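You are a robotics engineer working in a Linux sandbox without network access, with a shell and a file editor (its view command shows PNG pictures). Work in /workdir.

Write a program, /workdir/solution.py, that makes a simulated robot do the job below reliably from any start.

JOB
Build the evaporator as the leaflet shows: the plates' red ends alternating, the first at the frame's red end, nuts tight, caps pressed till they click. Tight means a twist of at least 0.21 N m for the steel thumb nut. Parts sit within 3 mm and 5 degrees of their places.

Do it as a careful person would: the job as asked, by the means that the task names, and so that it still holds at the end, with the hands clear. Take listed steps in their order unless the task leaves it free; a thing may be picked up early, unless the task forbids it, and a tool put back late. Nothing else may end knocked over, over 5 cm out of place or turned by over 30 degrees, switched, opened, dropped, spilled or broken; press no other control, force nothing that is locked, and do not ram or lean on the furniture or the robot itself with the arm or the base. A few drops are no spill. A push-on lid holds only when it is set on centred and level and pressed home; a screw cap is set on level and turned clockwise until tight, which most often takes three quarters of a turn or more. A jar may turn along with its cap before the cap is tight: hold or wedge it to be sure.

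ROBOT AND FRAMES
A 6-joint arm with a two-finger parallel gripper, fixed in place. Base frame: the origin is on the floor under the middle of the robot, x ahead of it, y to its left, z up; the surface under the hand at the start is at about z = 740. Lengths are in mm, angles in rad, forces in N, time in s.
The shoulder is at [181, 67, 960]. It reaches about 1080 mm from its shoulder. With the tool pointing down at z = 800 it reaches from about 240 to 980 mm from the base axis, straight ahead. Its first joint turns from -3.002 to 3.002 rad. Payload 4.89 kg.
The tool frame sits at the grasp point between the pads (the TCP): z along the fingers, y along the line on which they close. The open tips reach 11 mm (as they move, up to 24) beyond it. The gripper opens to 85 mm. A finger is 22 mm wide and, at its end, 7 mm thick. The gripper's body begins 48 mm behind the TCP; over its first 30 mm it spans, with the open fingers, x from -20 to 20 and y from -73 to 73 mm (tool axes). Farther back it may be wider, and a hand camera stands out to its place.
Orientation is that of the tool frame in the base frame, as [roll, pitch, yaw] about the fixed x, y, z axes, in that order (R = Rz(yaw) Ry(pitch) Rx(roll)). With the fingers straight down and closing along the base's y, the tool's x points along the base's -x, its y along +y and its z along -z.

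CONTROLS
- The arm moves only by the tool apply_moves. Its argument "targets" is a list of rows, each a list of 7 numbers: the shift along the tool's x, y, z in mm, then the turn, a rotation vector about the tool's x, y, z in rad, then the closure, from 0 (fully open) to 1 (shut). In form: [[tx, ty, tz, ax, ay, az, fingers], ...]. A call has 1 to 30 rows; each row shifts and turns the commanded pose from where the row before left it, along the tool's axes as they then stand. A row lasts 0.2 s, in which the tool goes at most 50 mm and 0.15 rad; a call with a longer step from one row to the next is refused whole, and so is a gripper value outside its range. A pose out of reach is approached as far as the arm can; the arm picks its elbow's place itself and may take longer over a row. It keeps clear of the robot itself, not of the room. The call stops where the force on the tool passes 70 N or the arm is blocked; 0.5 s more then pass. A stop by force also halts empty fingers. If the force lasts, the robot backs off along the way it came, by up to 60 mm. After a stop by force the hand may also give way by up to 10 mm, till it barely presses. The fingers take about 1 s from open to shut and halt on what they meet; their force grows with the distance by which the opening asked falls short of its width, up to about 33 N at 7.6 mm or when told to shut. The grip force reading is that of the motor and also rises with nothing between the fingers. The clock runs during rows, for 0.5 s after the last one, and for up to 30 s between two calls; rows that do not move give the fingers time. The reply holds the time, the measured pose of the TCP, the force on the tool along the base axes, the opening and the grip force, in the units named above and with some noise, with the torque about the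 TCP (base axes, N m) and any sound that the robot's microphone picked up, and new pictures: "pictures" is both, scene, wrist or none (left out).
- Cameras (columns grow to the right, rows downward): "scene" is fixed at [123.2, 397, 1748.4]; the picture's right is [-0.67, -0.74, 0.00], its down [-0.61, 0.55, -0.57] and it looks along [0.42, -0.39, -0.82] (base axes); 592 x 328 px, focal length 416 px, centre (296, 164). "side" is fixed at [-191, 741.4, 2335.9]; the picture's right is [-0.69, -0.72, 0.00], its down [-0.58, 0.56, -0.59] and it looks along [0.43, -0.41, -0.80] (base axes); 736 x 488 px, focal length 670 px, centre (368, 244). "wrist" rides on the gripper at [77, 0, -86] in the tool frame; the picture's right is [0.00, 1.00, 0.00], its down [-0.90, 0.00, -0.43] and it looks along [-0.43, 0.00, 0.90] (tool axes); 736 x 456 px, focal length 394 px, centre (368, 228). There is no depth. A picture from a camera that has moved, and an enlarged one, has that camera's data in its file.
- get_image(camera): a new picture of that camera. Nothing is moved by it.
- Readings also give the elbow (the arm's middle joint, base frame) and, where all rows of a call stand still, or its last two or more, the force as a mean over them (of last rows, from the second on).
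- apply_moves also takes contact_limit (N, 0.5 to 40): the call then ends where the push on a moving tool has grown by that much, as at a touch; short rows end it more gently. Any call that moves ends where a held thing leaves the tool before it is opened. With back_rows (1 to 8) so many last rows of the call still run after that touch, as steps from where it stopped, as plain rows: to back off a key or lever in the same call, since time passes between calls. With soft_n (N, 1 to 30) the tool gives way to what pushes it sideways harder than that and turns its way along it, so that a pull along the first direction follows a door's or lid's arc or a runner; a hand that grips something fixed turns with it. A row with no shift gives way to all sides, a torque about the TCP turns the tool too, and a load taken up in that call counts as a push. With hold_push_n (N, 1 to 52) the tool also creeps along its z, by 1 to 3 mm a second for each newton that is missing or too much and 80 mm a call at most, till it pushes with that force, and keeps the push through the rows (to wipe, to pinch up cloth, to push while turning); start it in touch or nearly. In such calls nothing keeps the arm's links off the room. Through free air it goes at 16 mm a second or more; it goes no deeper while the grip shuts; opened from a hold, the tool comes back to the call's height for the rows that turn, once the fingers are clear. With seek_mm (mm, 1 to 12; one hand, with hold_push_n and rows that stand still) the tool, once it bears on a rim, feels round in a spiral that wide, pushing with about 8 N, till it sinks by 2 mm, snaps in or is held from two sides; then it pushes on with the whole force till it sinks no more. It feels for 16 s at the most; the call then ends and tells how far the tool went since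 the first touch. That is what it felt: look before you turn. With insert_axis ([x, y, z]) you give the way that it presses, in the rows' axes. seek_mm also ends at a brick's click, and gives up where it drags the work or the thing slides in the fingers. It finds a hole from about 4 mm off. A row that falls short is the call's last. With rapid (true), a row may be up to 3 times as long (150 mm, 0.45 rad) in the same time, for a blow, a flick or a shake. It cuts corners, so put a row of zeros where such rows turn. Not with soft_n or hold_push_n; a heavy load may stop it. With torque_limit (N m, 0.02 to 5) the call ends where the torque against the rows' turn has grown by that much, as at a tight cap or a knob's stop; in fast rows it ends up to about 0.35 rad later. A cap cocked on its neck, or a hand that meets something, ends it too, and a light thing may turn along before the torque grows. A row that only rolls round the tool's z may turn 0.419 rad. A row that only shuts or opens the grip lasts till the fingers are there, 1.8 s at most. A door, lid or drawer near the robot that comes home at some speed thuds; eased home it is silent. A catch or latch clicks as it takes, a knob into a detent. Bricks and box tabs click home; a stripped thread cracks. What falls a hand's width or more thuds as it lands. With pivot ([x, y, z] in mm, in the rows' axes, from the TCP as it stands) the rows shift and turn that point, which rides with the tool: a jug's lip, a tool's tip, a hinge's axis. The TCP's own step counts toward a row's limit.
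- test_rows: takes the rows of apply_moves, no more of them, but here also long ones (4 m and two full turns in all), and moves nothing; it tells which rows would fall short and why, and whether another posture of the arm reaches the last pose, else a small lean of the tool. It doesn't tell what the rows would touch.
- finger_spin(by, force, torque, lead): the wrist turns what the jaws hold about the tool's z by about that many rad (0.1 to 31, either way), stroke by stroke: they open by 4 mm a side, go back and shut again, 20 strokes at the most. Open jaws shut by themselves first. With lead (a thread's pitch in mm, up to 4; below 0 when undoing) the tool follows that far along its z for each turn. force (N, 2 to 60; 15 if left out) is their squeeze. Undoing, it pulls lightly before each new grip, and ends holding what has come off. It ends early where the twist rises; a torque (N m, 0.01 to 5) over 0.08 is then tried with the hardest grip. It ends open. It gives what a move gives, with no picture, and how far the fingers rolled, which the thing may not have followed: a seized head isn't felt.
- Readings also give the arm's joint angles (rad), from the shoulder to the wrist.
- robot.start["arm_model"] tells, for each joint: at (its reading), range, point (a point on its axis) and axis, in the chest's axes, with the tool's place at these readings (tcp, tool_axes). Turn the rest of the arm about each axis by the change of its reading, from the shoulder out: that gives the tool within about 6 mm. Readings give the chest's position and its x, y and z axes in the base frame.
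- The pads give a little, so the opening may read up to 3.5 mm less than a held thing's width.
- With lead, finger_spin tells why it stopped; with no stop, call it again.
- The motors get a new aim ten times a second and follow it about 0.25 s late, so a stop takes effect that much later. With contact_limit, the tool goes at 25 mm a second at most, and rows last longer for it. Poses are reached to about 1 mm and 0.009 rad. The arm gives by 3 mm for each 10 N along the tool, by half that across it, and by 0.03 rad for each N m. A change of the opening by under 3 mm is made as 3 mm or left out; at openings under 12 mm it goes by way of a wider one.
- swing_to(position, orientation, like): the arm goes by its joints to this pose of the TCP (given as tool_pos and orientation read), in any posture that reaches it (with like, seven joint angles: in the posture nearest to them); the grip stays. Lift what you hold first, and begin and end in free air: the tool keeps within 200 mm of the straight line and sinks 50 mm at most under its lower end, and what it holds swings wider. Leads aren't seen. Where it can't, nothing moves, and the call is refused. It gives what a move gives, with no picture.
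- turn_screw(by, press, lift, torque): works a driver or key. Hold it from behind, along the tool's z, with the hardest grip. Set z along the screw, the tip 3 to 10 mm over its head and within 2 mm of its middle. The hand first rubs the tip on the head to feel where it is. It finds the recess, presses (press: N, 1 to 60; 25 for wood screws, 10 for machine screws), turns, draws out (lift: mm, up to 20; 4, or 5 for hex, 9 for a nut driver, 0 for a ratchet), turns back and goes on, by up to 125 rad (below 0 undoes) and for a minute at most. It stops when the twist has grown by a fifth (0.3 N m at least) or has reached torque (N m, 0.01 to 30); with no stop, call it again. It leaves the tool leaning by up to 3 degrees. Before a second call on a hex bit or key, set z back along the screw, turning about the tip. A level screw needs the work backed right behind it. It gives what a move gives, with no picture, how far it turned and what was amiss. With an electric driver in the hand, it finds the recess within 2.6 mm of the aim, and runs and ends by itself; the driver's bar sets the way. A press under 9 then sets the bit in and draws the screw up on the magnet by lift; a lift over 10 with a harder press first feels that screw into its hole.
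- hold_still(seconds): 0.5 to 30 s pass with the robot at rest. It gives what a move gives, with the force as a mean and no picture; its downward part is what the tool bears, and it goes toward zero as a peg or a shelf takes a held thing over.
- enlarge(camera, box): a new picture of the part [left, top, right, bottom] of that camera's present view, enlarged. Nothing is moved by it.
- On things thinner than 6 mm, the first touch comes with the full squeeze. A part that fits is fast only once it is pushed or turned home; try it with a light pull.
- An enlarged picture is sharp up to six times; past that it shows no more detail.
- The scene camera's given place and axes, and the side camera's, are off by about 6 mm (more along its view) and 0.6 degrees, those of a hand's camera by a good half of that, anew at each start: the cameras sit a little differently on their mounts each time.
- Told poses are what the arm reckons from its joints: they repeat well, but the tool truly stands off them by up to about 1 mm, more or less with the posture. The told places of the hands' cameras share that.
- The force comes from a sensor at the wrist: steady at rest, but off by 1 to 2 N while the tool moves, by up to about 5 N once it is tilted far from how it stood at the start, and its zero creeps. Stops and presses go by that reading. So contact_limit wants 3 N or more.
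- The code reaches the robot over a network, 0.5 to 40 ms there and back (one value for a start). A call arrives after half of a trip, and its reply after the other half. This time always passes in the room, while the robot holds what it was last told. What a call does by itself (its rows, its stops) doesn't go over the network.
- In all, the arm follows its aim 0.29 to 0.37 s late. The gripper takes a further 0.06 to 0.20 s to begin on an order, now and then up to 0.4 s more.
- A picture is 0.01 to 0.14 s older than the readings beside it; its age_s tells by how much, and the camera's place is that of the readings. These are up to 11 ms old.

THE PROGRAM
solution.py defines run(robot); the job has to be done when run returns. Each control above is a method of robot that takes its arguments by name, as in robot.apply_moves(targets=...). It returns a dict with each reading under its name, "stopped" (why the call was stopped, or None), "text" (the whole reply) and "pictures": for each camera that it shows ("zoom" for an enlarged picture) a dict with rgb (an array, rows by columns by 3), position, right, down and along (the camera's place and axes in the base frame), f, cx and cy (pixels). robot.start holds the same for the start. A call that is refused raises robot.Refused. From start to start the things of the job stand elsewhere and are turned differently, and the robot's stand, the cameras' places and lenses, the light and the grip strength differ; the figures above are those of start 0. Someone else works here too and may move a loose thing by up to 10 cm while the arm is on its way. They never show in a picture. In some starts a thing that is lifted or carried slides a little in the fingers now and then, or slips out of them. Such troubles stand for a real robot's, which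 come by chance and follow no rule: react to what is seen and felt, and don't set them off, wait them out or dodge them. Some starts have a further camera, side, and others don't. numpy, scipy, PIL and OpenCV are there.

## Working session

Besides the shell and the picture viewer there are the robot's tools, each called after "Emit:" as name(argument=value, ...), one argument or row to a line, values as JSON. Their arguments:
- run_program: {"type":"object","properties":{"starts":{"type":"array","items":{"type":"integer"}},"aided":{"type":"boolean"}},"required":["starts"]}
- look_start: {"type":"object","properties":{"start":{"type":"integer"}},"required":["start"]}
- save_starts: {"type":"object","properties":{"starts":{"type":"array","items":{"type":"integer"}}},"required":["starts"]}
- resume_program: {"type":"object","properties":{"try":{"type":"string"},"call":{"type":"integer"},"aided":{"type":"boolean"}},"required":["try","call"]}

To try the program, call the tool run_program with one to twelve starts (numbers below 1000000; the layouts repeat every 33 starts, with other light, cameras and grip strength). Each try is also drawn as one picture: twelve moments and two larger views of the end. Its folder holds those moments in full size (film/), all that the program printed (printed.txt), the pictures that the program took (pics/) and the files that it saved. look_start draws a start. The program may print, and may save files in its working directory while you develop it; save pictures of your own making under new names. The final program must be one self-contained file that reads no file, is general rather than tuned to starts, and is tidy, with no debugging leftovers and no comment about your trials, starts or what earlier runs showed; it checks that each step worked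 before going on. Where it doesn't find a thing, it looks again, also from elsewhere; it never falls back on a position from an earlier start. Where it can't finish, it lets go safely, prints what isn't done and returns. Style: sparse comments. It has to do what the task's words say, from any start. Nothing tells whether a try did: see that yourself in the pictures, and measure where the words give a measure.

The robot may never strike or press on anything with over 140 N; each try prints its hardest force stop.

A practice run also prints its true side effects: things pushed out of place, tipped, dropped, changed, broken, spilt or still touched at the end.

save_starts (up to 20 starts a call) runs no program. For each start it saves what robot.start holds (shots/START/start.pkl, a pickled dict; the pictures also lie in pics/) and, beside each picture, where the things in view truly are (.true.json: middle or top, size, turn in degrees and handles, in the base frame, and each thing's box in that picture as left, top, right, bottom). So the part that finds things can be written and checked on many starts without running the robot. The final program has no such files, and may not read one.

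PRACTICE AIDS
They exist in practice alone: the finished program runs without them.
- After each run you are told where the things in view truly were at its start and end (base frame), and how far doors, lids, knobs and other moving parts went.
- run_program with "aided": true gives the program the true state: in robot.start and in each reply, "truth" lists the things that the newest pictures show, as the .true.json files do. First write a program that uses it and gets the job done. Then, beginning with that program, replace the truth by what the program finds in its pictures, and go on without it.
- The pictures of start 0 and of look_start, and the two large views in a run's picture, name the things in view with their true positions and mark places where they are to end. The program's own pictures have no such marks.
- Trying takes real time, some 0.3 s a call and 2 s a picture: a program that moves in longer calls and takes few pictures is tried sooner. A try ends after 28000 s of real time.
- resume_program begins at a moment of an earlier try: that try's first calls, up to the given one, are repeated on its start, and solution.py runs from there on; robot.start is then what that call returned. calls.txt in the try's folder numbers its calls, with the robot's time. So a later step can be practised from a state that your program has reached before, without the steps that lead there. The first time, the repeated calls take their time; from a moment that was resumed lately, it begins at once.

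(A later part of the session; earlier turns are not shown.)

Emit:
run_program(
  starts=[40,50,51,52,53,54,55,56,57,59],
)

```text
start 40: the program ran to its end; ended at 1285 s after 858 calls; force stops 0; side effects: none; picture: runs/030_start40/film.png
truly, at the start (base frame, mm): evaporator frame middle [494.0, -548.0, 780.0], turned -144.0 degrees; channel plate middle [545.0, -215.0, 756.0], turned -137.0 degrees; channel plate middle [132.0, -601.0, 756.0], turned -133.0 degrees; channel plate middle [601.0, -277.0, 756.0], turned -138.0 degrees; channel plate middle [194.0, -656.0, 756.0], turned -134.0 degrees; channel plate middle [656.0, -338.0, 756.0], turned -137.0 degrees; channel plate middle [256.0, -712.0, 756.0], turned -133.0 degrees; channel plate middle [711.0, -400.0, 756.0], turned -138.0 degrees; channel plate middle [318.0, -767.0, 756.0], turned -134.0 degrees; blue pressure plate middle [362.0, -402.0, 756.0], turned -131.0 degrees; steel thumb nut middle [676.0, -129.0, 748.0], turned -71.0 degrees; steel thumb nut middle [803.0, -170.0, 748.0], turned -79.0 degrees; steel thumb nut middle [712.0, -176.0, 748.0], turned -142.0 degrees; steel thumb nut middle [861.0, -298.0, 748.0], turned 146.0 degrees; yellow port cap middle [-7.0, -739.0, 749.0], turned 140.0 degrees; yellow port cap middle [77.0, -847.0, 749.0], turned -122.0 degrees
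truly, at the end (base frame, mm): evaporator frame middle [494.0, -547.0, 780.0], turned -144.0 degrees; channel plate middle [494.0, -547.0, 766.0], turned -144.0 degrees; channel plate middle [494.0, -548.0, 769.0], turned 36.0 degrees; channel plate middle [494.0, -548.0, 773.0], turned -144.0 degrees; channel plate middle [494.0, -548.0, 776.0], turned 36.0 degrees; channel plate middle [494.0, -547.0, 780.0], turned -144.0 degrees; channel plate middle [493.0, -547.0, 784.0], turned 36.0 degrees; channel plate middle [494.0, -548.0, 788.0], turned -144.0 degrees; channel plate middle [494.0, -548.0, 792.0], turned 36.0 degrees; blue pressure plate middle [493.0, -547.0, 810.0], turned -144.0 degrees; steel thumb nut middle [493.0, -491.0, 808.0], turned -104.0 degrees; steel thumb nut middle [440.0, -530.0, 808.0], turned 95.0 degrees; steel thumb nut middle [495.0, -604.0, 808.0], turned -172.0 degrees; steel thumb nut middle [548.0, -565.0, 808.0], turned -29.0 degrees; yellow port cap middle [429.0, -577.0, 820.0], turned 178.0 degrees; yellow port cap middle [541.0, -495.0, 820.0], turned -65.0 degrees
The evaporator is built.
858 seek@236

start 50: the program ran to its end; ended at 1335 s after 925 calls; force stops 0; side effects: none; picture: runs/030_start50/film.png
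truly, at the start (base frame, mm): evaporator frame middle [550.0, -548.0, 780.0], turned -138.0 degrees; channel plate middle [586.0, -193.0, 756.0], turned -137.0 degrees; channel plate middle [224.0, -598.0, 756.0], turned -132.0 degrees; channel plate middle [641.0, -255.0, 756.0], turned -138.0 degrees; channel plate middle [287.0, -652.0, 756.0], turned -133.0 degrees; channel plate middle [696.0, -317.0, 756.0], turned -137.0 degrees; channel plate middle [349.0, -707.0, 756.0], turned -132.0 degrees; channel plate middle [751.0, -379.0, 756.0], turned -138.0 degrees; channel plate middle [412.0, -761.0, 756.0], turned -133.0 degrees; blue pressure plate middle [419.0, -428.0, 756.0], turned -139.0 degrees; steel thumb nut middle [747.0, -152.0, 748.0], turned 0.0 degrees; steel thumb nut middle [774.0, -73.0, 748.0], turned 140.0 degrees; steel thumb nut middle [799.0, -182.0, 748.0], turned -133.0 degrees; steel thumb nut middle [864.0, -429.0, 748.0], turned 166.0 degrees; yellow port cap middle [137.0, -706.0, 749.0], turned 115.0 degrees; yellow port cap middle [90.0, -786.0, 749.0], turned -68.0 degrees
truly, at the end (base frame, mm): evaporator frame middle [550.0, -547.0, 780.0], turned -138.0 degrees; channel plate middle [549.0, -548.0, 766.0], turned -138.0 degrees; channel plate middle [549.0, -548.0, 769.0], turned 42.0 degrees; channel plate middle [549.0, -548.0, 773.0], turned -138.0 degrees; channel plate middle [549.0, -547.0, 776.0], turned 42.0 degrees; channel plate middle [549.0, -548.0, 780.0], turned -138.0 degrees; channel plate middle [549.0, -548.0, 784.0], turned 42.0 degrees; channel plate middle [549.0, -548.0, 788.0], turned -138.0 degrees; channel plate middle [549.0, -548.0, 792.0], turned 42.0 degrees; blue pressure plate middle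 [549.0, -547.0, 810.0], turned -138.0 degrees; steel thumb nut middle [544.0, -491.0, 808.0], turned -38.0 degrees; steel thumb nut middle [556.0, -604.0, 808.0], turned 83.0 degrees; steel thumb nut middle [494.0, -535.0, 808.0], turned 20.0 degrees; steel thumb nut middle [605.0, -560.0, 808.0], turned 47.0 degrees; yellow port cap middle [488.0, -583.0, 820.0], turned 133.0 degrees; yellow port cap middle [506.0, -603.0, 820.0], turned -17.0 degrees
The evaporator is built.
925 aims4@95 aims2@189 aims4@236

start 51: the program ran to its end; ended at 1309 s after 867 calls; force stops 0; side effects: none; picture: runs/030_start51/film.png
truly, at the start (base frame, mm): evaporator frame middle [545.0, -624.0, 780.0], turned -148.0 degrees; channel plate middle [600.0, -292.0, 756.0], turned -136.0 degrees; channel plate middle [219.0, -651.0, 756.0], turned -136.0 degrees; channel plate middle [656.0, -353.0, 756.0], turned -137.0 degrees; channel plate middle [278.0, -709.0, 756.0], turned -137.0 degrees; channel plate middle [712.0, -415.0, 756.0], turned -136.0 degrees; channel plate middle [337.0, -768.0, 756.0], turned -136.0 degrees; channel plate middle [768.0, -476.0, 756.0], turned -137.0 degrees; channel plate middle [395.0, -827.0, 756.0], turned -137.0 degrees; blue pressure plate middle [430.0, -470.0, 756.0], turned -133.0 degrees; steel thumb nut middle [859.0, -293.0, 748.0], turned 109.0 degrees; steel thumb nut middle [761.0, -159.0, 748.0], turned 37.0 degrees; steel thumb nut middle [794.0, -302.0, 748.0], turned -36.0 degrees; steel thumb nut middle [973.0, -370.0, 748.0], turned -160.0 degrees; yellow port cap middle [125.0, -837.0, 749.0], turned 57.0 degrees; yellow port cap middle [166.0, -812.0, 749.0], turned -76.0 degrees
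truly, at the end (base frame, mm): evaporator frame middle [545.0, -624.0, 780.0], turned -148.0 degrees; channel plate middle [546.0, -624.0, 766.0], turned -148.0 degrees; channel plate middle [545.0, -624.0, 769.0], turned 32.0 degrees; channel plate middle [545.0, -623.0, 773.0], turned -148.0 degrees; channel plate middle [545.0, -623.0, 776.0], turned 32.0 degrees; channel plate middle [545.0, -624.0, 780.0], turned -148.0 degrees; channel plate middle [545.0, -623.0, 784.0], turned 32.0 degrees; channel plate middle [545.0, -624.0, 788.0], turned -148.0 degrees; channel plate middle [544.0, -624.0, 792.0], turned 32.0 degrees; blue pressure plate middle [545.0, -624.0, 810.0], turned -148.0 degrees; steel thumb nut middle [493.0, -602.0, 808.0], turned -43.0 degrees; steel thumb nut middle [548.0, -567.0, 808.0], turned -1.0 degrees; steel thumb nut middle [542.0, -680.0, 808.0], turned -73.0 degrees; steel thumb nut middle [597.0, -645.0, 808.0], turned 137.0 degrees; yellow port cap middle [494.0, -672.0, 820.0], turned 99.0 degrees; yellow port cap middle [479.0, -650.0, 820.0], turned -44.0 degrees
The evaporator is built.
867 slip press@222 search press@225+2 seek@838

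start 52: the program ran to its end; ended at 1290 s after 857 calls; force stops 0; side effects: none; picture: runs/030_start52/film.png
truly, at the start (base frame, mm): evaporator frame middle [585.0, -421.0, 780.0], turned 41.0 degrees; channel plate middle [595.0, -97.0, 756.0], turned -130.0 degrees; channel plate middle [214.0, -482.0, 756.0], turned -130.0 degrees; channel plate middle [657.0, -152.0, 756.0], turned -131.0 degrees; channel plate middle [279.0, -534.0, 756.0], turned -131.0 degrees; channel plate middle [720.0, -206.0, 756.0], turned -130.0 degrees; channel plate middle [343.0, -587.0, 756.0], turned -130.0 degrees; channel plate middle [782.0, -261.0, 756.0], turned -131.0 degrees; channel plate middle [408.0, -639.0, 756.0], turned -131.0 degrees; blue pressure plate middle [435.0, -291.0, 756.0], turned -131.0 degrees; steel thumb nut middle [754.0, 75.0, 748.0], turned 174.0 degrees; steel thumb nut middle [778.0, -26.0, 748.0], turned -81.0 degrees; steel thumb nut middle [878.0, -116.0, 748.0], turned -27.0 degrees; steel thumb nut middle [938.0, -162.0, 748.0], turned 160.0 degrees; yellow port cap middle [155.0, -714.0, 749.0], turned 124.0 degrees; yellow port cap middle [198.0, -644.0, 749.0], turned -9.0 degrees
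truly, at the end (base frame, mm): evaporator frame middle [585.0, -421.0, 780.0], turned 41.0 degrees; channel plate middle [585.0, -421.0, 769.0], turned -139.0 degrees; channel plate middle [585.0, -422.0, 766.0], turned 42.0 degrees; channel plate middle [585.0, -421.0, 777.0], turned -139.0 degrees; channel plate middle [585.0, -421.0, 773.0], turned 41.0 degrees; channel plate middle [585.0, -422.0, 785.0], turned -139.0 degrees; channel plate middle [585.0, -422.0, 781.0], turned 41.0 degrees; channel plate middle [585.0, -421.0, 792.0], turned -139.0 degrees; channel plate middle [584.0, -421.0, 789.0], turned 41.0 degrees; blue pressure plate middle [585.0, -421.0, 810.0], turned -138.0 degrees; steel thumb nut middle [590.0, -478.0, 808.0], turned -54.0 degrees; steel thumb nut middle [579.0, -365.0, 808.0], turned -109.0 degrees; steel thumb nut middle [640.0, -434.0, 808.0], turned -146.0 degrees; steel thumb nut middle [530.0, -409.0, 808.0], turned 73.0 degrees; yellow port cap middle [628.0, -366.0, 820.0], turned 172.0 degrees; yellow port cap middle [646.0, -386.0, 820.0], turned 16.0 degrees
The evaporator is built.
857 slip chann@43 search chann@46+2 slip nut@252 search nut@255+2 seek@277 seek@824

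start 53: the program ran to its end; ended at 1256 s after 831 calls; force stops 0; side effects: none; picture: runs/030_start53/film.png
truly, at the start (base frame, mm): evaporator frame middle [533.0, -598.0, 780.0], turned -133.0 degrees; channel plate middle [529.0, -235.0, 756.0], turned -132.0 degrees; channel plate middle [150.0, -638.0, 756.0], turned -125.0 degrees; channel plate middle [589.0, -292.0, 756.0], turned -133.0 degrees; channel plate middle [218.0, -685.0, 756.0], turned -126.0 degrees; channel plate middle [649.0, -349.0, 756.0], turned -132.0 degrees; channel plate middle [287.0, -732.0, 756.0], turned -125.0 degrees; channel plate middle [710.0, -406.0, 756.0], turned -133.0 degrees; channel plate middle [356.0, -778.0, 756.0], turned -126.0 degrees; blue pressure plate middle [379.0, -476.0, 756.0], turned -128.0 degrees; steel thumb nut middle [723.0, -160.0, 748.0], turned -113.0 degrees; steel thumb nut middle [757.0, -196.0, 748.0], turned -49.0 degrees; steel thumb nut middle [873.0, -425.0, 748.0], turned 52.0 degrees; steel thumb nut middle [829.0, -223.0, 748.0], turned 173.0 degrees; yellow port cap middle [46.0, -756.0, 749.0], turned -96.0 degrees; yellow port cap middle [106.0, -786.0, 749.0], turned -110.0 degrees
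truly, at the end (base frame, mm): evaporator frame middle [533.0, -597.0, 780.0], turned -133.0 degrees; channel plate middle [532.0, -598.0, 766.0], turned -133.0 degrees; channel plate middle [533.0, -598.0, 773.0], turned -133.0 degrees; channel plate middle [532.0, -598.0, 769.0], turned 47.0 degrees; channel plate middle [532.0, -598.0, 781.0], turned -133.0 degrees; channel plate middle [533.0, -597.0, 777.0], turned 47.0 degrees; channel plate middle [532.0, -598.0, 785.0], turned 47.0 degrees; channel plate middle [532.0, -598.0, 789.0], turned -133.0 degrees; channel plate middle [532.0, -598.0, 793.0], turned 47.0 degrees; blue pressure plate middle [532.0, -598.0, 811.0], turned -133.0 degrees; steel thumb nut middle [521.0, -542.0, 808.0], turned -146.0 degrees; steel thumb nut middle [544.0, -653.0, 808.0], turned -76.0 degrees; steel thumb nut middle [589.0, -604.0, 808.0], turned 29.0 degrees; steel thumb nut middle [476.0, -590.0, 808.0], turned 30.0 degrees; yellow port cap middle [475.0, -639.0, 820.0], turned -43.0 degrees; yellow port cap middle [495.0, -658.0, 820.0], turned -57.0 degrees
The evaporator is built.
831

start 54: the program ran to its end; ended at 1261 s after 832 calls; force stops 0; side effects: none; picture: runs/030_start54/film.png
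truly, at the start (base frame, mm): evaporator frame middle [538.0, -463.0, 780.0], turned -150.0 degrees; channel plate middle [579.0, -128.0, 756.0], turned -136.0 degrees; channel plate middle [215.0, -515.0, 756.0], turned -133.0 degrees; channel plate middle [635.0, -189.0, 756.0], turned -137.0 degrees; channel plate middle [277.0, -571.0, 756.0], turned -134.0 degrees; channel plate middle [692.0, -250.0, 756.0], turned -136.0 degrees; channel plate middle [338.0, -627.0, 756.0], turned -133.0 degrees; channel plate middle [748.0, -311.0, 756.0], turned -137.0 degrees; channel plate middle [400.0, -682.0, 756.0], turned -134.0 degrees; blue pressure plate middle [380.0, -345.0, 756.0], turned -138.0 degrees; steel thumb nut middle [725.0, 37.0, 748.0], turned 73.0 degrees; steel thumb nut middle [746.0, -83.0, 748.0], turned -15.0 degrees; steel thumb nut middle [842.0, -174.0, 748.0], turned -17.0 degrees; steel thumb nut middle [914.0, -167.0, 748.0], turned 74.0 degrees; yellow port cap middle [112.0, -610.0, 749.0], turned -79.0 degrees; yellow port cap middle [228.0, -749.0, 749.0], turned -47.0 degrees
truly, at the end (base frame, mm): evaporator frame middle [538.0, -463.0, 780.0], turned -149.0 degrees; channel plate middle [538.0, -463.0, 766.0], turned -149.0 degrees; channel plate middle [538.0, -463.0, 770.0], turned 30.0 degrees; channel plate middle [538.0, -464.0, 773.0], turned -150.0 degrees; channel plate middle [538.0, -463.0, 777.0], turned 30.0 degrees; channel plate middle [538.0, -463.0, 781.0], turned -150.0 degrees; channel plate middle [538.0, -463.0, 785.0], turned 31.0 degrees; channel plate middle [538.0, -463.0, 789.0], turned -150.0 degrees; channel plate middle [537.0, -463.0, 793.0], turned 30.0 degrees; blue pressure plate middle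 [537.0, -462.0, 811.0], turned 30.0 degrees; steel thumb nut middle [543.0, -407.0, 808.0], turned 24.0 degrees; steel thumb nut middle [533.0, -519.0, 808.0], turned -55.0 degrees; steel thumb nut middle [486.0, -440.0, 808.0], turned -58.0 degrees; steel thumb nut middle [590.0, -486.0, 808.0], turned 45.0 degrees; yellow port cap middle [471.0, -486.0, 820.0], turned -49.0 degrees; yellow port cap middle [485.0, -509.0, 820.0], turned -16.0 degrees
The evaporator is built.
832 aims2@60 seek@775

start 55: the program ran to its end; ended at 1307 s after 865 calls; force stops 0; side effects: none; picture: runs/030_start55/film.png
truly, at the start (base frame, mm): evaporator frame middle [583.0, -529.0, 780.0], turned -138.0 degrees; channel plate middle [632.0, -197.0, 756.0], turned -123.0 degrees; channel plate middle [255.0, -552.0, 756.0], turned -135.0 degrees; channel plate middle [700.0, -243.0, 756.0], turned -124.0 degrees; channel plate middle [314.0, -610.0, 756.0], turned -136.0 degrees; channel plate middle [769.0, -290.0, 756.0], turned -123.0 degrees; channel plate middle [374.0, -668.0, 756.0], turned -135.0 degrees; channel plate middle [838.0, -337.0, 756.0], turned -124.0 degrees; channel plate middle [434.0, -725.0, 756.0], turned -136.0 degrees; blue pressure plate middle [477.0, -394.0, 756.0], turned 38.0 degrees; steel thumb nut middle [793.0, -24.0, 748.0], turned 42.0 degrees; steel thumb nut middle [741.0, -94.0, 748.0], turned -53.0 degrees; steel thumb nut middle [888.0, -117.0, 748.0], turned 78.0 degrees; steel thumb nut middle [984.0, -388.0, 748.0], turned 11.0 degrees; yellow port cap middle [132.0, -616.0, 749.0], turned -44.0 degrees; yellow port cap middle [129.0, -713.0, 749.0], turned 53.0 degrees
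truly, at the end (base frame, mm): evaporator frame middle [583.0, -529.0, 780.0], turned -138.0 degrees; channel plate middle [583.0, -530.0, 769.0], turned 43.0 degrees; channel plate middle [583.0, -529.0, 766.0], turned -138.0 degrees; channel plate middle [583.0, -529.0, 776.0], turned 42.0 degrees; channel plate middle [583.0, -529.0, 773.0], turned -138.0 degrees; channel plate middle [583.0, -530.0, 784.0], turned 42.0 degrees; channel plate middle [582.0, -529.0, 780.0], turned -138.0 degrees; channel plate middle [583.0, -529.0, 792.0], turned 42.0 degrees; channel plate middle [583.0, -528.0, 788.0], turned -138.0 degrees; blue pressure plate middle [584.0, -529.0, 810.0], turned 42.0 degrees; steel thumb nut middle [589.0, -585.0, 808.0], turned -6.0 degrees; steel thumb nut middle [576.0, -473.0, 808.0], turned -81.0 degrees; steel thumb nut middle [527.0, -517.0, 808.0], turned -85.0 degrees; steel thumb nut middle [638.0, -541.0, 808.0], turned 31.0 degrees; yellow port cap middle [524.0, -566.0, 820.0], turned -1.0 degrees; yellow port cap middle [542.0, -586.0, 820.0], turned 105.0 degrees
The evaporator is built.
865 seek@229 miss nut@459 search nut@459+2

start 56: the program ran to its end; ended at 1275 s after 847 calls; force stops 0; side effects: none; picture: runs/030_start56/film.png
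truly, at the start (base frame, mm): evaporator frame middle [461.0, -465.0, 780.0], turned -134.0 degrees; channel plate middle [522.0, -106.0, 756.0], turned -134.0 degrees; channel plate middle [127.0, -522.0, 756.0], turned -130.0 degrees; channel plate middle [581.0, -164.0, 756.0], turned -135.0 degrees; channel plate middle [192.0, -575.0, 756.0], turned -131.0 degrees; channel plate middle [640.0, -223.0, 756.0], turned -134.0 degrees; channel plate middle [256.0, -627.0, 756.0], turned -130.0 degrees; channel plate middle [698.0, -282.0, 756.0], turned -135.0 degrees; channel plate middle [320.0, -679.0, 756.0], turned -131.0 degrees; blue pressure plate middle [357.0, -322.0, 756.0], turned -141.0 degrees; steel thumb nut middle [677.0, -14.0, 748.0], turned -56.0 degrees; steel thumb nut middle [726.0, -54.0, 748.0], turned -91.0 degrees; steel thumb nut middle [806.0, -116.0, 748.0], turned 49.0 degrees; steel thumb nut middle [916.0, -312.0, 748.0], turned 63.0 degrees; yellow port cap middle [-61.0, -683.0, 749.0], turned -169.0 degrees; yellow port cap middle [36.0, -767.0, 749.0], turned -21.0 degrees
truly, at the end (base frame, mm): evaporator frame middle [460.0, -465.0, 780.0], turned -134.0 degrees; channel plate middle [461.0, -465.0, 766.0], turned -134.0 degrees; channel plate middle [460.0, -466.0, 769.0], turned 46.0 degrees; channel plate middle [461.0, -465.0, 773.0], turned -134.0 degrees; channel plate middle [460.0, -466.0, 777.0], turned 46.0 degrees; channel plate middle [460.0, -465.0, 781.0], turned -134.0 degrees; channel plate middle [460.0, -465.0, 785.0], turned 46.0 degrees; channel plate middle [460.0, -466.0, 789.0], turned -134.0 degrees; channel plate middle [460.0, -466.0, 793.0], turned 46.0 degrees; blue pressure plate middle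 [460.0, -466.0, 811.0], turned -134.0 degrees; steel thumb nut middle [450.0, -409.0, 808.0], turned -94.0 degrees; steel thumb nut middle [471.0, -521.0, 808.0], turned -131.0 degrees; steel thumb nut middle [404.0, -457.0, 808.0], turned -82.0 degrees; steel thumb nut middle [516.0, -473.0, 808.0], turned 39.0 degrees; yellow port cap middle [422.0, -525.0, 820.0], turned -93.0 degrees; yellow port cap middle [498.0, -406.0, 820.0], turned 54.0 degrees
The evaporator is built.
847 slip chann@96 search chann@99+2 search cap@739+9 seek@790

start 57: the program ran to its end; ended at 1285 s after 846 calls; force stops 0; side effects: none; picture: runs/030_start57/film.png
truly, at the start (base frame, mm): evaporator frame middle [600.0, -537.0, 780.0], turned -132.0 degrees; channel plate middle [649.0, -205.0, 756.0], turned -122.0 degrees; channel plate middle [272.0, -565.0, 756.0], turned -140.0 degrees; channel plate middle [719.0, -250.0, 756.0], turned -123.0 degrees; channel plate middle [327.0, -627.0, 756.0], turned -141.0 degrees; channel plate middle [788.0, -296.0, 756.0], turned -122.0 degrees; channel plate middle [381.0, -690.0, 756.0], turned -140.0 degrees; channel plate middle [858.0, -341.0, 756.0], turned -123.0 degrees; channel plate middle [436.0, -753.0, 756.0], turned -141.0 degrees; blue pressure plate middle [453.0, -419.0, 756.0], turned -129.0 degrees; steel thumb nut middle [837.0, -116.0, 748.0], turned 140.0 degrees; steel thumb nut middle [897.0, -152.0, 748.0], turned -160.0 degrees; steel thumb nut middle [991.0, -224.0, 748.0], turned -15.0 degrees; steel thumb nut middle [1040.0, -346.0, 748.0], turned -36.0 degrees; yellow port cap middle [209.0, -833.0, 749.0], turned 59.0 degrees; yellow port cap middle [304.0, -852.0,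 749.0], turned -159.0 degrees
truly, at the end (base frame, mm): evaporator frame middle [600.0, -537.0, 780.0], turned -132.0 degrees; channel plate middle [600.0, -537.0, 769.0], turned 48.0 degrees; channel plate middle [600.0, -537.0, 766.0], turned -132.0 degrees; channel plate middle [600.0, -537.0, 777.0], turned 47.0 degrees; channel plate middle [600.0, -538.0, 773.0], turned -133.0 degrees; channel plate middle [600.0, -538.0, 785.0], turned 47.0 degrees; channel plate middle [600.0, -538.0, 781.0], turned -133.0 degrees; channel plate middle [599.0, -537.0, 793.0], turned 48.0 degrees; channel plate middle [600.0, -538.0, 789.0], turned -132.0 degrees; blue pressure plate middle [600.0, -538.0, 811.0], turned -132.0 degrees; steel thumb nut middle [589.0, -482.0, 808.0], turned 97.0 degrees; steel thumb nut middle [612.0, -593.0, 808.0], turned 163.0 degrees; steel thumb nut middle [544.0, -530.0, 808.0], turned -151.0 degrees; steel thumb nut middle [656.0, -544.0, 808.0], turned 42.0 degrees; yellow port cap middle [563.0, -598.0, 820.0], turned 118.0 degrees; yellow port cap middle [636.0, -478.0, 820.0], turned -109.0 degrees
The evaporator is built.
846 aims2@60 aims2@116 aims2@168 miss nut@266 seek@767 seek@788 seek@816 seek@838

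start 59: the program ran to its end; ended at 1232 s after 832 calls; force stops 0; side effects: none; picture: runs/030_start59/film.png
truly, at the start (base frame, mm): evaporator frame middle [676.0, -525.0, 780.0], turned -139.0 degrees; channel plate middle [691.0, -186.0, 756.0], turned -131.0 degrees; channel plate middle [338.0, -535.0, 756.0], turned -137.0 degrees; channel plate middle [753.0, -242.0, 756.0], turned -132.0 degrees; channel plate middle [395.0, -595.0, 756.0], turned -138.0 degrees; channel plate middle [814.0, -299.0, 756.0], turned -131.0 degrees; channel plate middle [452.0, -654.0, 756.0], turned -137.0 degrees; channel plate middle [875.0, -355.0, 756.0], turned -132.0 degrees; channel plate middle [510.0, -714.0, 756.0], turned -138.0 degrees; blue pressure plate middle [578.0, -402.0, 756.0], turned -133.0 degrees; steel thumb nut middle [844.0, -122.0, 748.0], turned -11.0 degrees; steel thumb nut middle [952.0, -95.0, 748.0], turned 69.0 degrees; steel thumb nut middle [902.0, -164.0, 748.0], turned -161.0 degrees; steel thumb nut middle [982.0, -256.0, 748.0], turned -145.0 degrees; yellow port cap middle [159.0, -685.0, 749.0], turned -165.0 degrees; yellow port cap middle [277.0, -682.0, 749.0], turned 173.0 degrees
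truly, at the end (base frame, mm): evaporator frame middle [676.0, -524.0, 780.0], turned -139.0 degrees; channel plate middle [676.0, -525.0, 770.0], turned 41.0 degrees; channel plate middle [675.0, -525.0, 766.0], turned -139.0 degrees; channel plate middle [676.0, -525.0, 777.0], turned 41.0 degrees; channel plate middle [676.0, -525.0, 773.0], turned -139.0 degrees; channel plate middle [675.0, -525.0, 785.0], turned 41.0 degrees; channel plate middle [676.0, -525.0, 781.0], turned -139.0 degrees; channel plate middle [675.0, -525.0, 793.0], turned 41.0 degrees; channel plate middle [675.0, -525.0, 789.0], turned -139.0 degrees; blue pressure plate middle [675.0, -525.0, 811.0], turned -139.0 degrees; steel thumb nut middle [670.0, -468.0, 808.0], turned -40.0 degrees; steel thumb nut middle [621.0, -512.0, 808.0], turned 35.0 degrees; steel thumb nut middle [681.0, -581.0, 808.0], turned 169.0 degrees; steel thumb nut middle [731.0, -537.0, 808.0], turned -174.0 degrees; yellow port cap middle [614.0, -560.0, 820.0], turned -134.0 degrees; yellow port cap middle [632.0, -580.0, 820.0], turned -147.0 degrees
The evaporator is built.
832 aims2@55 aims2@82 aims2@115 miss nut@401 search nut@401+2 seek@773 seek@824
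```

View /workdir/runs/030_start54/film.png

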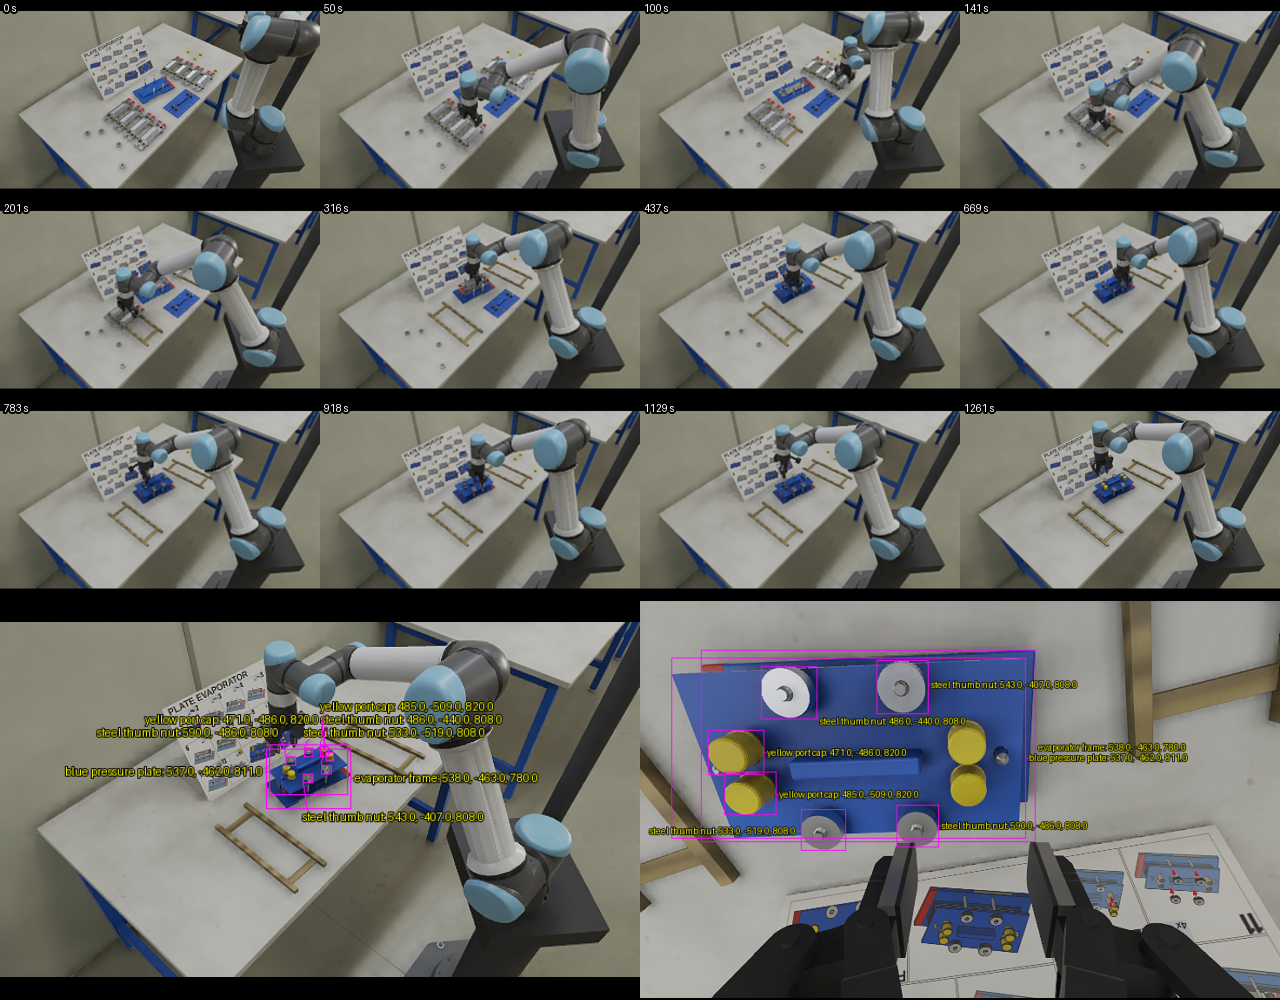

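```bash
cd /workdir && ls . dev runs/030_start54 runs/030_start54/film | head -120; cat runs/030_start54/printed.txt | tail -5; df -h /workdir | tail -1
```

```text
.:
dev
dump.py
m.png
m1.png
m2.png
mk.py
mont.py
pics
runs
shots
solution.py
src
start0

dev:
aim.py
aim2.py
base.py
cal0.npy
cal14.pkl
dbg.py
drops.py
e10.py
e11.py
e12.py
e2.py
e3.py
e4.py
e5.py
e6.py
e7.py
e8.py
e9.py
fit1.py
fit2.py
fit3.py
fit4.py
fr.py
lib.py
n1.py
n2.py
n3.py
n4.py
pics.py
r1.py
r2.py
r3.py
rect.py
s18.py
sheet.py
show.py
show.sh
slips.py
t1.py
t10.py
t2.py
t3.py
t4.py
t5.py
t6.py
t7.py
t8.py
t9.py
t_aslant.py
t_begin.py
tops.py
trace.py
vis0.py
x1.py
x2.py
x3.py
x4.py
x5.py
x6.py
zs.py

runs/030_start54:
calls.txt
film
film.png
log.txt
looks.pkl
pics
printed.txt
solution.py
state_0.pkl
state_115.pkl
state_137.pkl
state_161.pkl
state_187.pkl
state_208.pkl
state_231.pkl
state_253.pkl
state_31.pkl
state_323.pkl
state_389.pkl
state_453.pkl
state_518.pkl
state_63.pkl
state_733.pkl
state_753.pkl
state_780.pkl
state_804.pkl
state_90.pkl

runs/030_start54/film:
00_0s.png
01_50s.png
02_100s.png
03_141s.png
04_201s.png
05_316s.png
06_437s.png
07_669s.png
08_783s.png
09_918s.png
10_1129s.png
11_1261s.png
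The evaporator is built.
832 aims2@60 seek@775
/dev/vda        252G   12G   70G  15% /
```

```bash
cd /workdir && ls runs | head -40; ls runs/001*/pics | head -40; ls pics | head
```

```text
003_start0
004_start0
005_start0
006_start0
007_start0
008_start0
009_start0
010_start0
011_start0
012_start0
013_start0
014_start1
014_start11
014_start12
014_start16
014_start19
014_start2
014_start20
014_start26
014_start3
014_start32
014_start4
014_start9
015_start1
015_start2
015_start3
015_start4
016_start1
016_start11
016_start12
016_start16
016_start2
016_start3
016_start4
016_start9
017_start12
017_start16
017_start2
017_start4
018_start12ls: cannot access 'runs/001*/pics': No such file or directory
```

```bash
cd /workdir && ls runs/003_start0/pics runs/004_start0/pics | head -60; find runs -name "*zoom*.png" | head -20
```

```text
runs/003_start0/pics:
000_scene.json
000_scene.png
000_side.json
000_side.png
000_wrist.json
000_wrist.png
002_wrist.json
002_wrist.png
003_zoom.json
003_zoom.png
004_zoom.json
004_zoom.png
006_wrist.json
006_wrist.png
007_zoom.json
007_zoom.png
008_zoom.json
008_zoom.png
009_zoom.json
009_zoom.png
010_zoom.json
010_zoom.png
013_wrist.json
013_wrist.png
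014_zoom.json
014_zoom.png
016_wrist.json
016_wrist.png
017_zoom.json
017_zoom.png
019_wrist.json
019_wrist.png
020_zoom.json
020_zoom.png
024_wrist.json
024_wrist.png
025_zoom.json
025_zoom.png
030_wrist.json
030_wrist.png
031_zoom.json
031_zoom.png

runs/004_start0/pics:
000_scene.json
000_scene.png
000_side.json
000_side.png
000_wrist.json
000_wrist.png
001_wrist.json
001_wrist.png
015_wrist.json
015_wrist.png
016_zoom.json
016_zoom.png
017_zoom.json
017_zoom.png
018_zoom.json
runs/014_start3/pics/053_zoom.png
runs/014_start3/pics/046_zoom.png
runs/014_start3/pics/049_zoom.png
runs/008_start0/pics/203_zoom.png
runs/008_start0/pics/221_zoom.png
runs/008_start0/pics/229_zoom.png
runs/008_start0/pics/207_zoom.png
runs/008_start0/pics/233_zoom.png
runs/008_start0/pics/225_zoom.png
runs/008_start0/pics/216_zoom.png
runs/014_start1/pics/053_zoom.png
runs/014_start1/pics/046_zoom.png
runs/014_start1/pics/049_zoom.png
runs/014_start2/pics/053_zoom.png
runs/014_start2/pics/046_zoom.png
runs/014_start2/pics/049_zoom.png
runs/003_start0/pics/004_zoom.png
runs/003_start0/pics/008_zoom.png
runs/003_start0/pics/007_zoom.png
runs/003_start0/pics/009_zoom.png
```

```bash
cd /workdir && python - <<'E'
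from PIL import Image
import glob
fs=[f'runs/003_start0/pics/{n}' for n in ('003_zoom.png','004_zoom.png','007_zoom.png','008_zoom.png','009_zoom.png','010_zoom.png')]
ims=[Image.open(f) for f in fs]; print([i.size for i in ims])
W=900
ims=[i.resize((W,int(i.size[1]*W/i.size[0]))) for i in ims]
H=max(i.size[1] for i in ims)
m=Image.new('RGB',(2*W,3*H))
for k,i in enumerate(ims): m.paste(i,((k%2)*W,(k//2)*H))
m.save('m1.png')
E
```

```text
[(736, 456), (736, 456), (736, 456), (736, 456), (736, 456), (736, 456)]
```

View /workdir/m1.png

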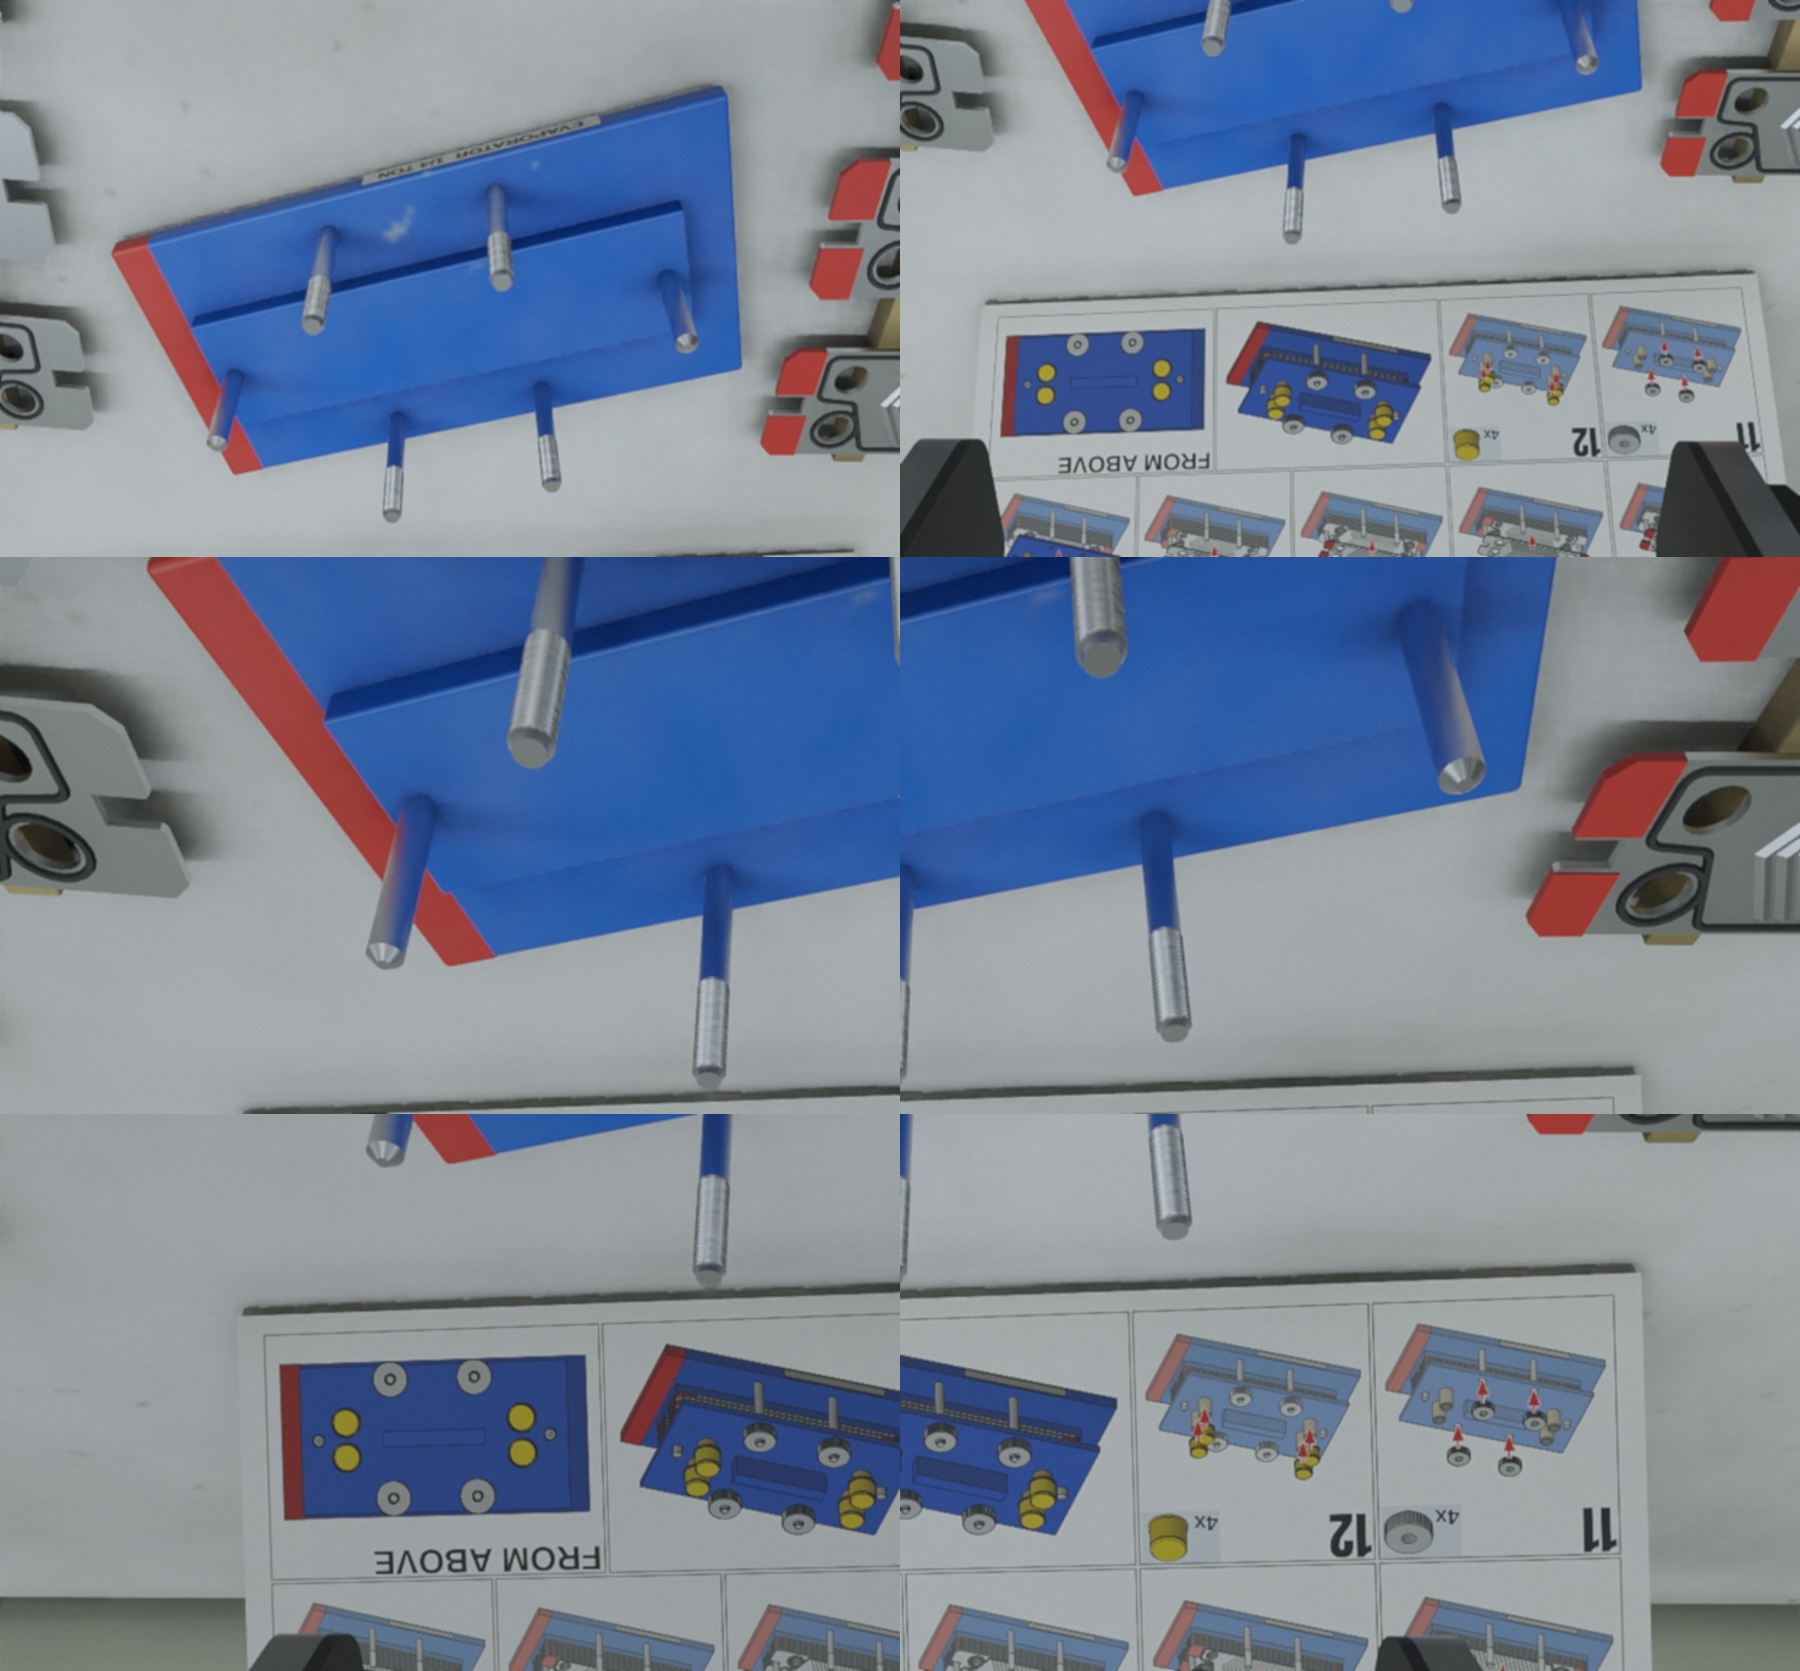

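```bash
cd /workdir && for d in runs/030_*; do echo $d; grep stroke $d/log.txt | tail -4 | sed 's/.*stroke//; s/ to .*//' | tr '\n' ' '; grep -c "sounds.*snap" $d/log.txt; done; tail -30 runs/030_start54/calls.txt | cut -c1-220
```

```text
runs/030_start40
 [0.65, 0.65]  [0.6, 0.6]  [0.32, 0.42]  [0.29, 0.63] 4
runs/030_start50
 [0.56, 0.56]  [0.52, 0.52]  [0.33, 0.33]  [0.3, 0.3] 4
runs/030_start51
 [0.56, 0.56]  [0.59, 0.59]  [0.29, 0.35]  [0.3, 0.44] 4
runs/030_start52
 [0.33, 0.33]  [0.35, 0.35]  [0.27, 0.32]  [0.27, 0.27] 4
runs/030_start53
 [0.4, 0.4]  [0.35, 0.35]  [0.31, 0.35]  [0.31, 0.31] 4
runs/030_start54
 [0.42, 0.42]  [0.41, 0.41]  [0.49, 0.49]  [0.25, 0.41] 4
runs/030_start55
 [0.44, 0.44]  [0.32, 0.32]  [0.31, 0.35]  [0.32, 0.42] 4
runs/030_start56
 [0.54, 0.54]  [0.44, 0.44]  [0.36, 0.43]  [0.46, 0.46] 4
runs/030_start57
 [0.4, 0.4]  [0.48, 0.48]  [0.27, 0.31]  [0.52, 0.52] 4
runs/030_start59
 [0.46, 0.46]  [0.53, 0.53]  [0.31, 0.31]  [0.25, 0.25] 4
803 1225.3 s apply_moves
804 1225.4 s get_image
805 1228.8 s apply_moves
806 1228.8 s get_image
807 1230.1 s apply_moves
808 1231.4 s apply_moves
809 1232.4 s apply_moves
810 1232.5 s get_image
811 1235.0 s apply_moves
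812 1236.1 s apply_moves
813 1237.1 s apply_moves
814 1238.2 s apply_moves
815 1239.2 s apply_moves
816 1239.3 s get_image
817 1240.8 s apply_moves
818 1240.8 s get_image
819 1242.8 s apply_moves
820 1246.1 s apply_moves
821 1246.1 s get_image
822 1247.5 s apply_moves
823 1249.1 s apply_moves
824 1250.2 s apply_moves
825 1252.3 s apply_moves
826 1255.0 s apply_moves
827 1256.3 s apply_moves
828 1257.5 s apply_moves
829 1257.6 s get_image
830 1259.1 s apply_moves
831 1260.2 s apply_moves
832 1261.4 s apply_moves
```

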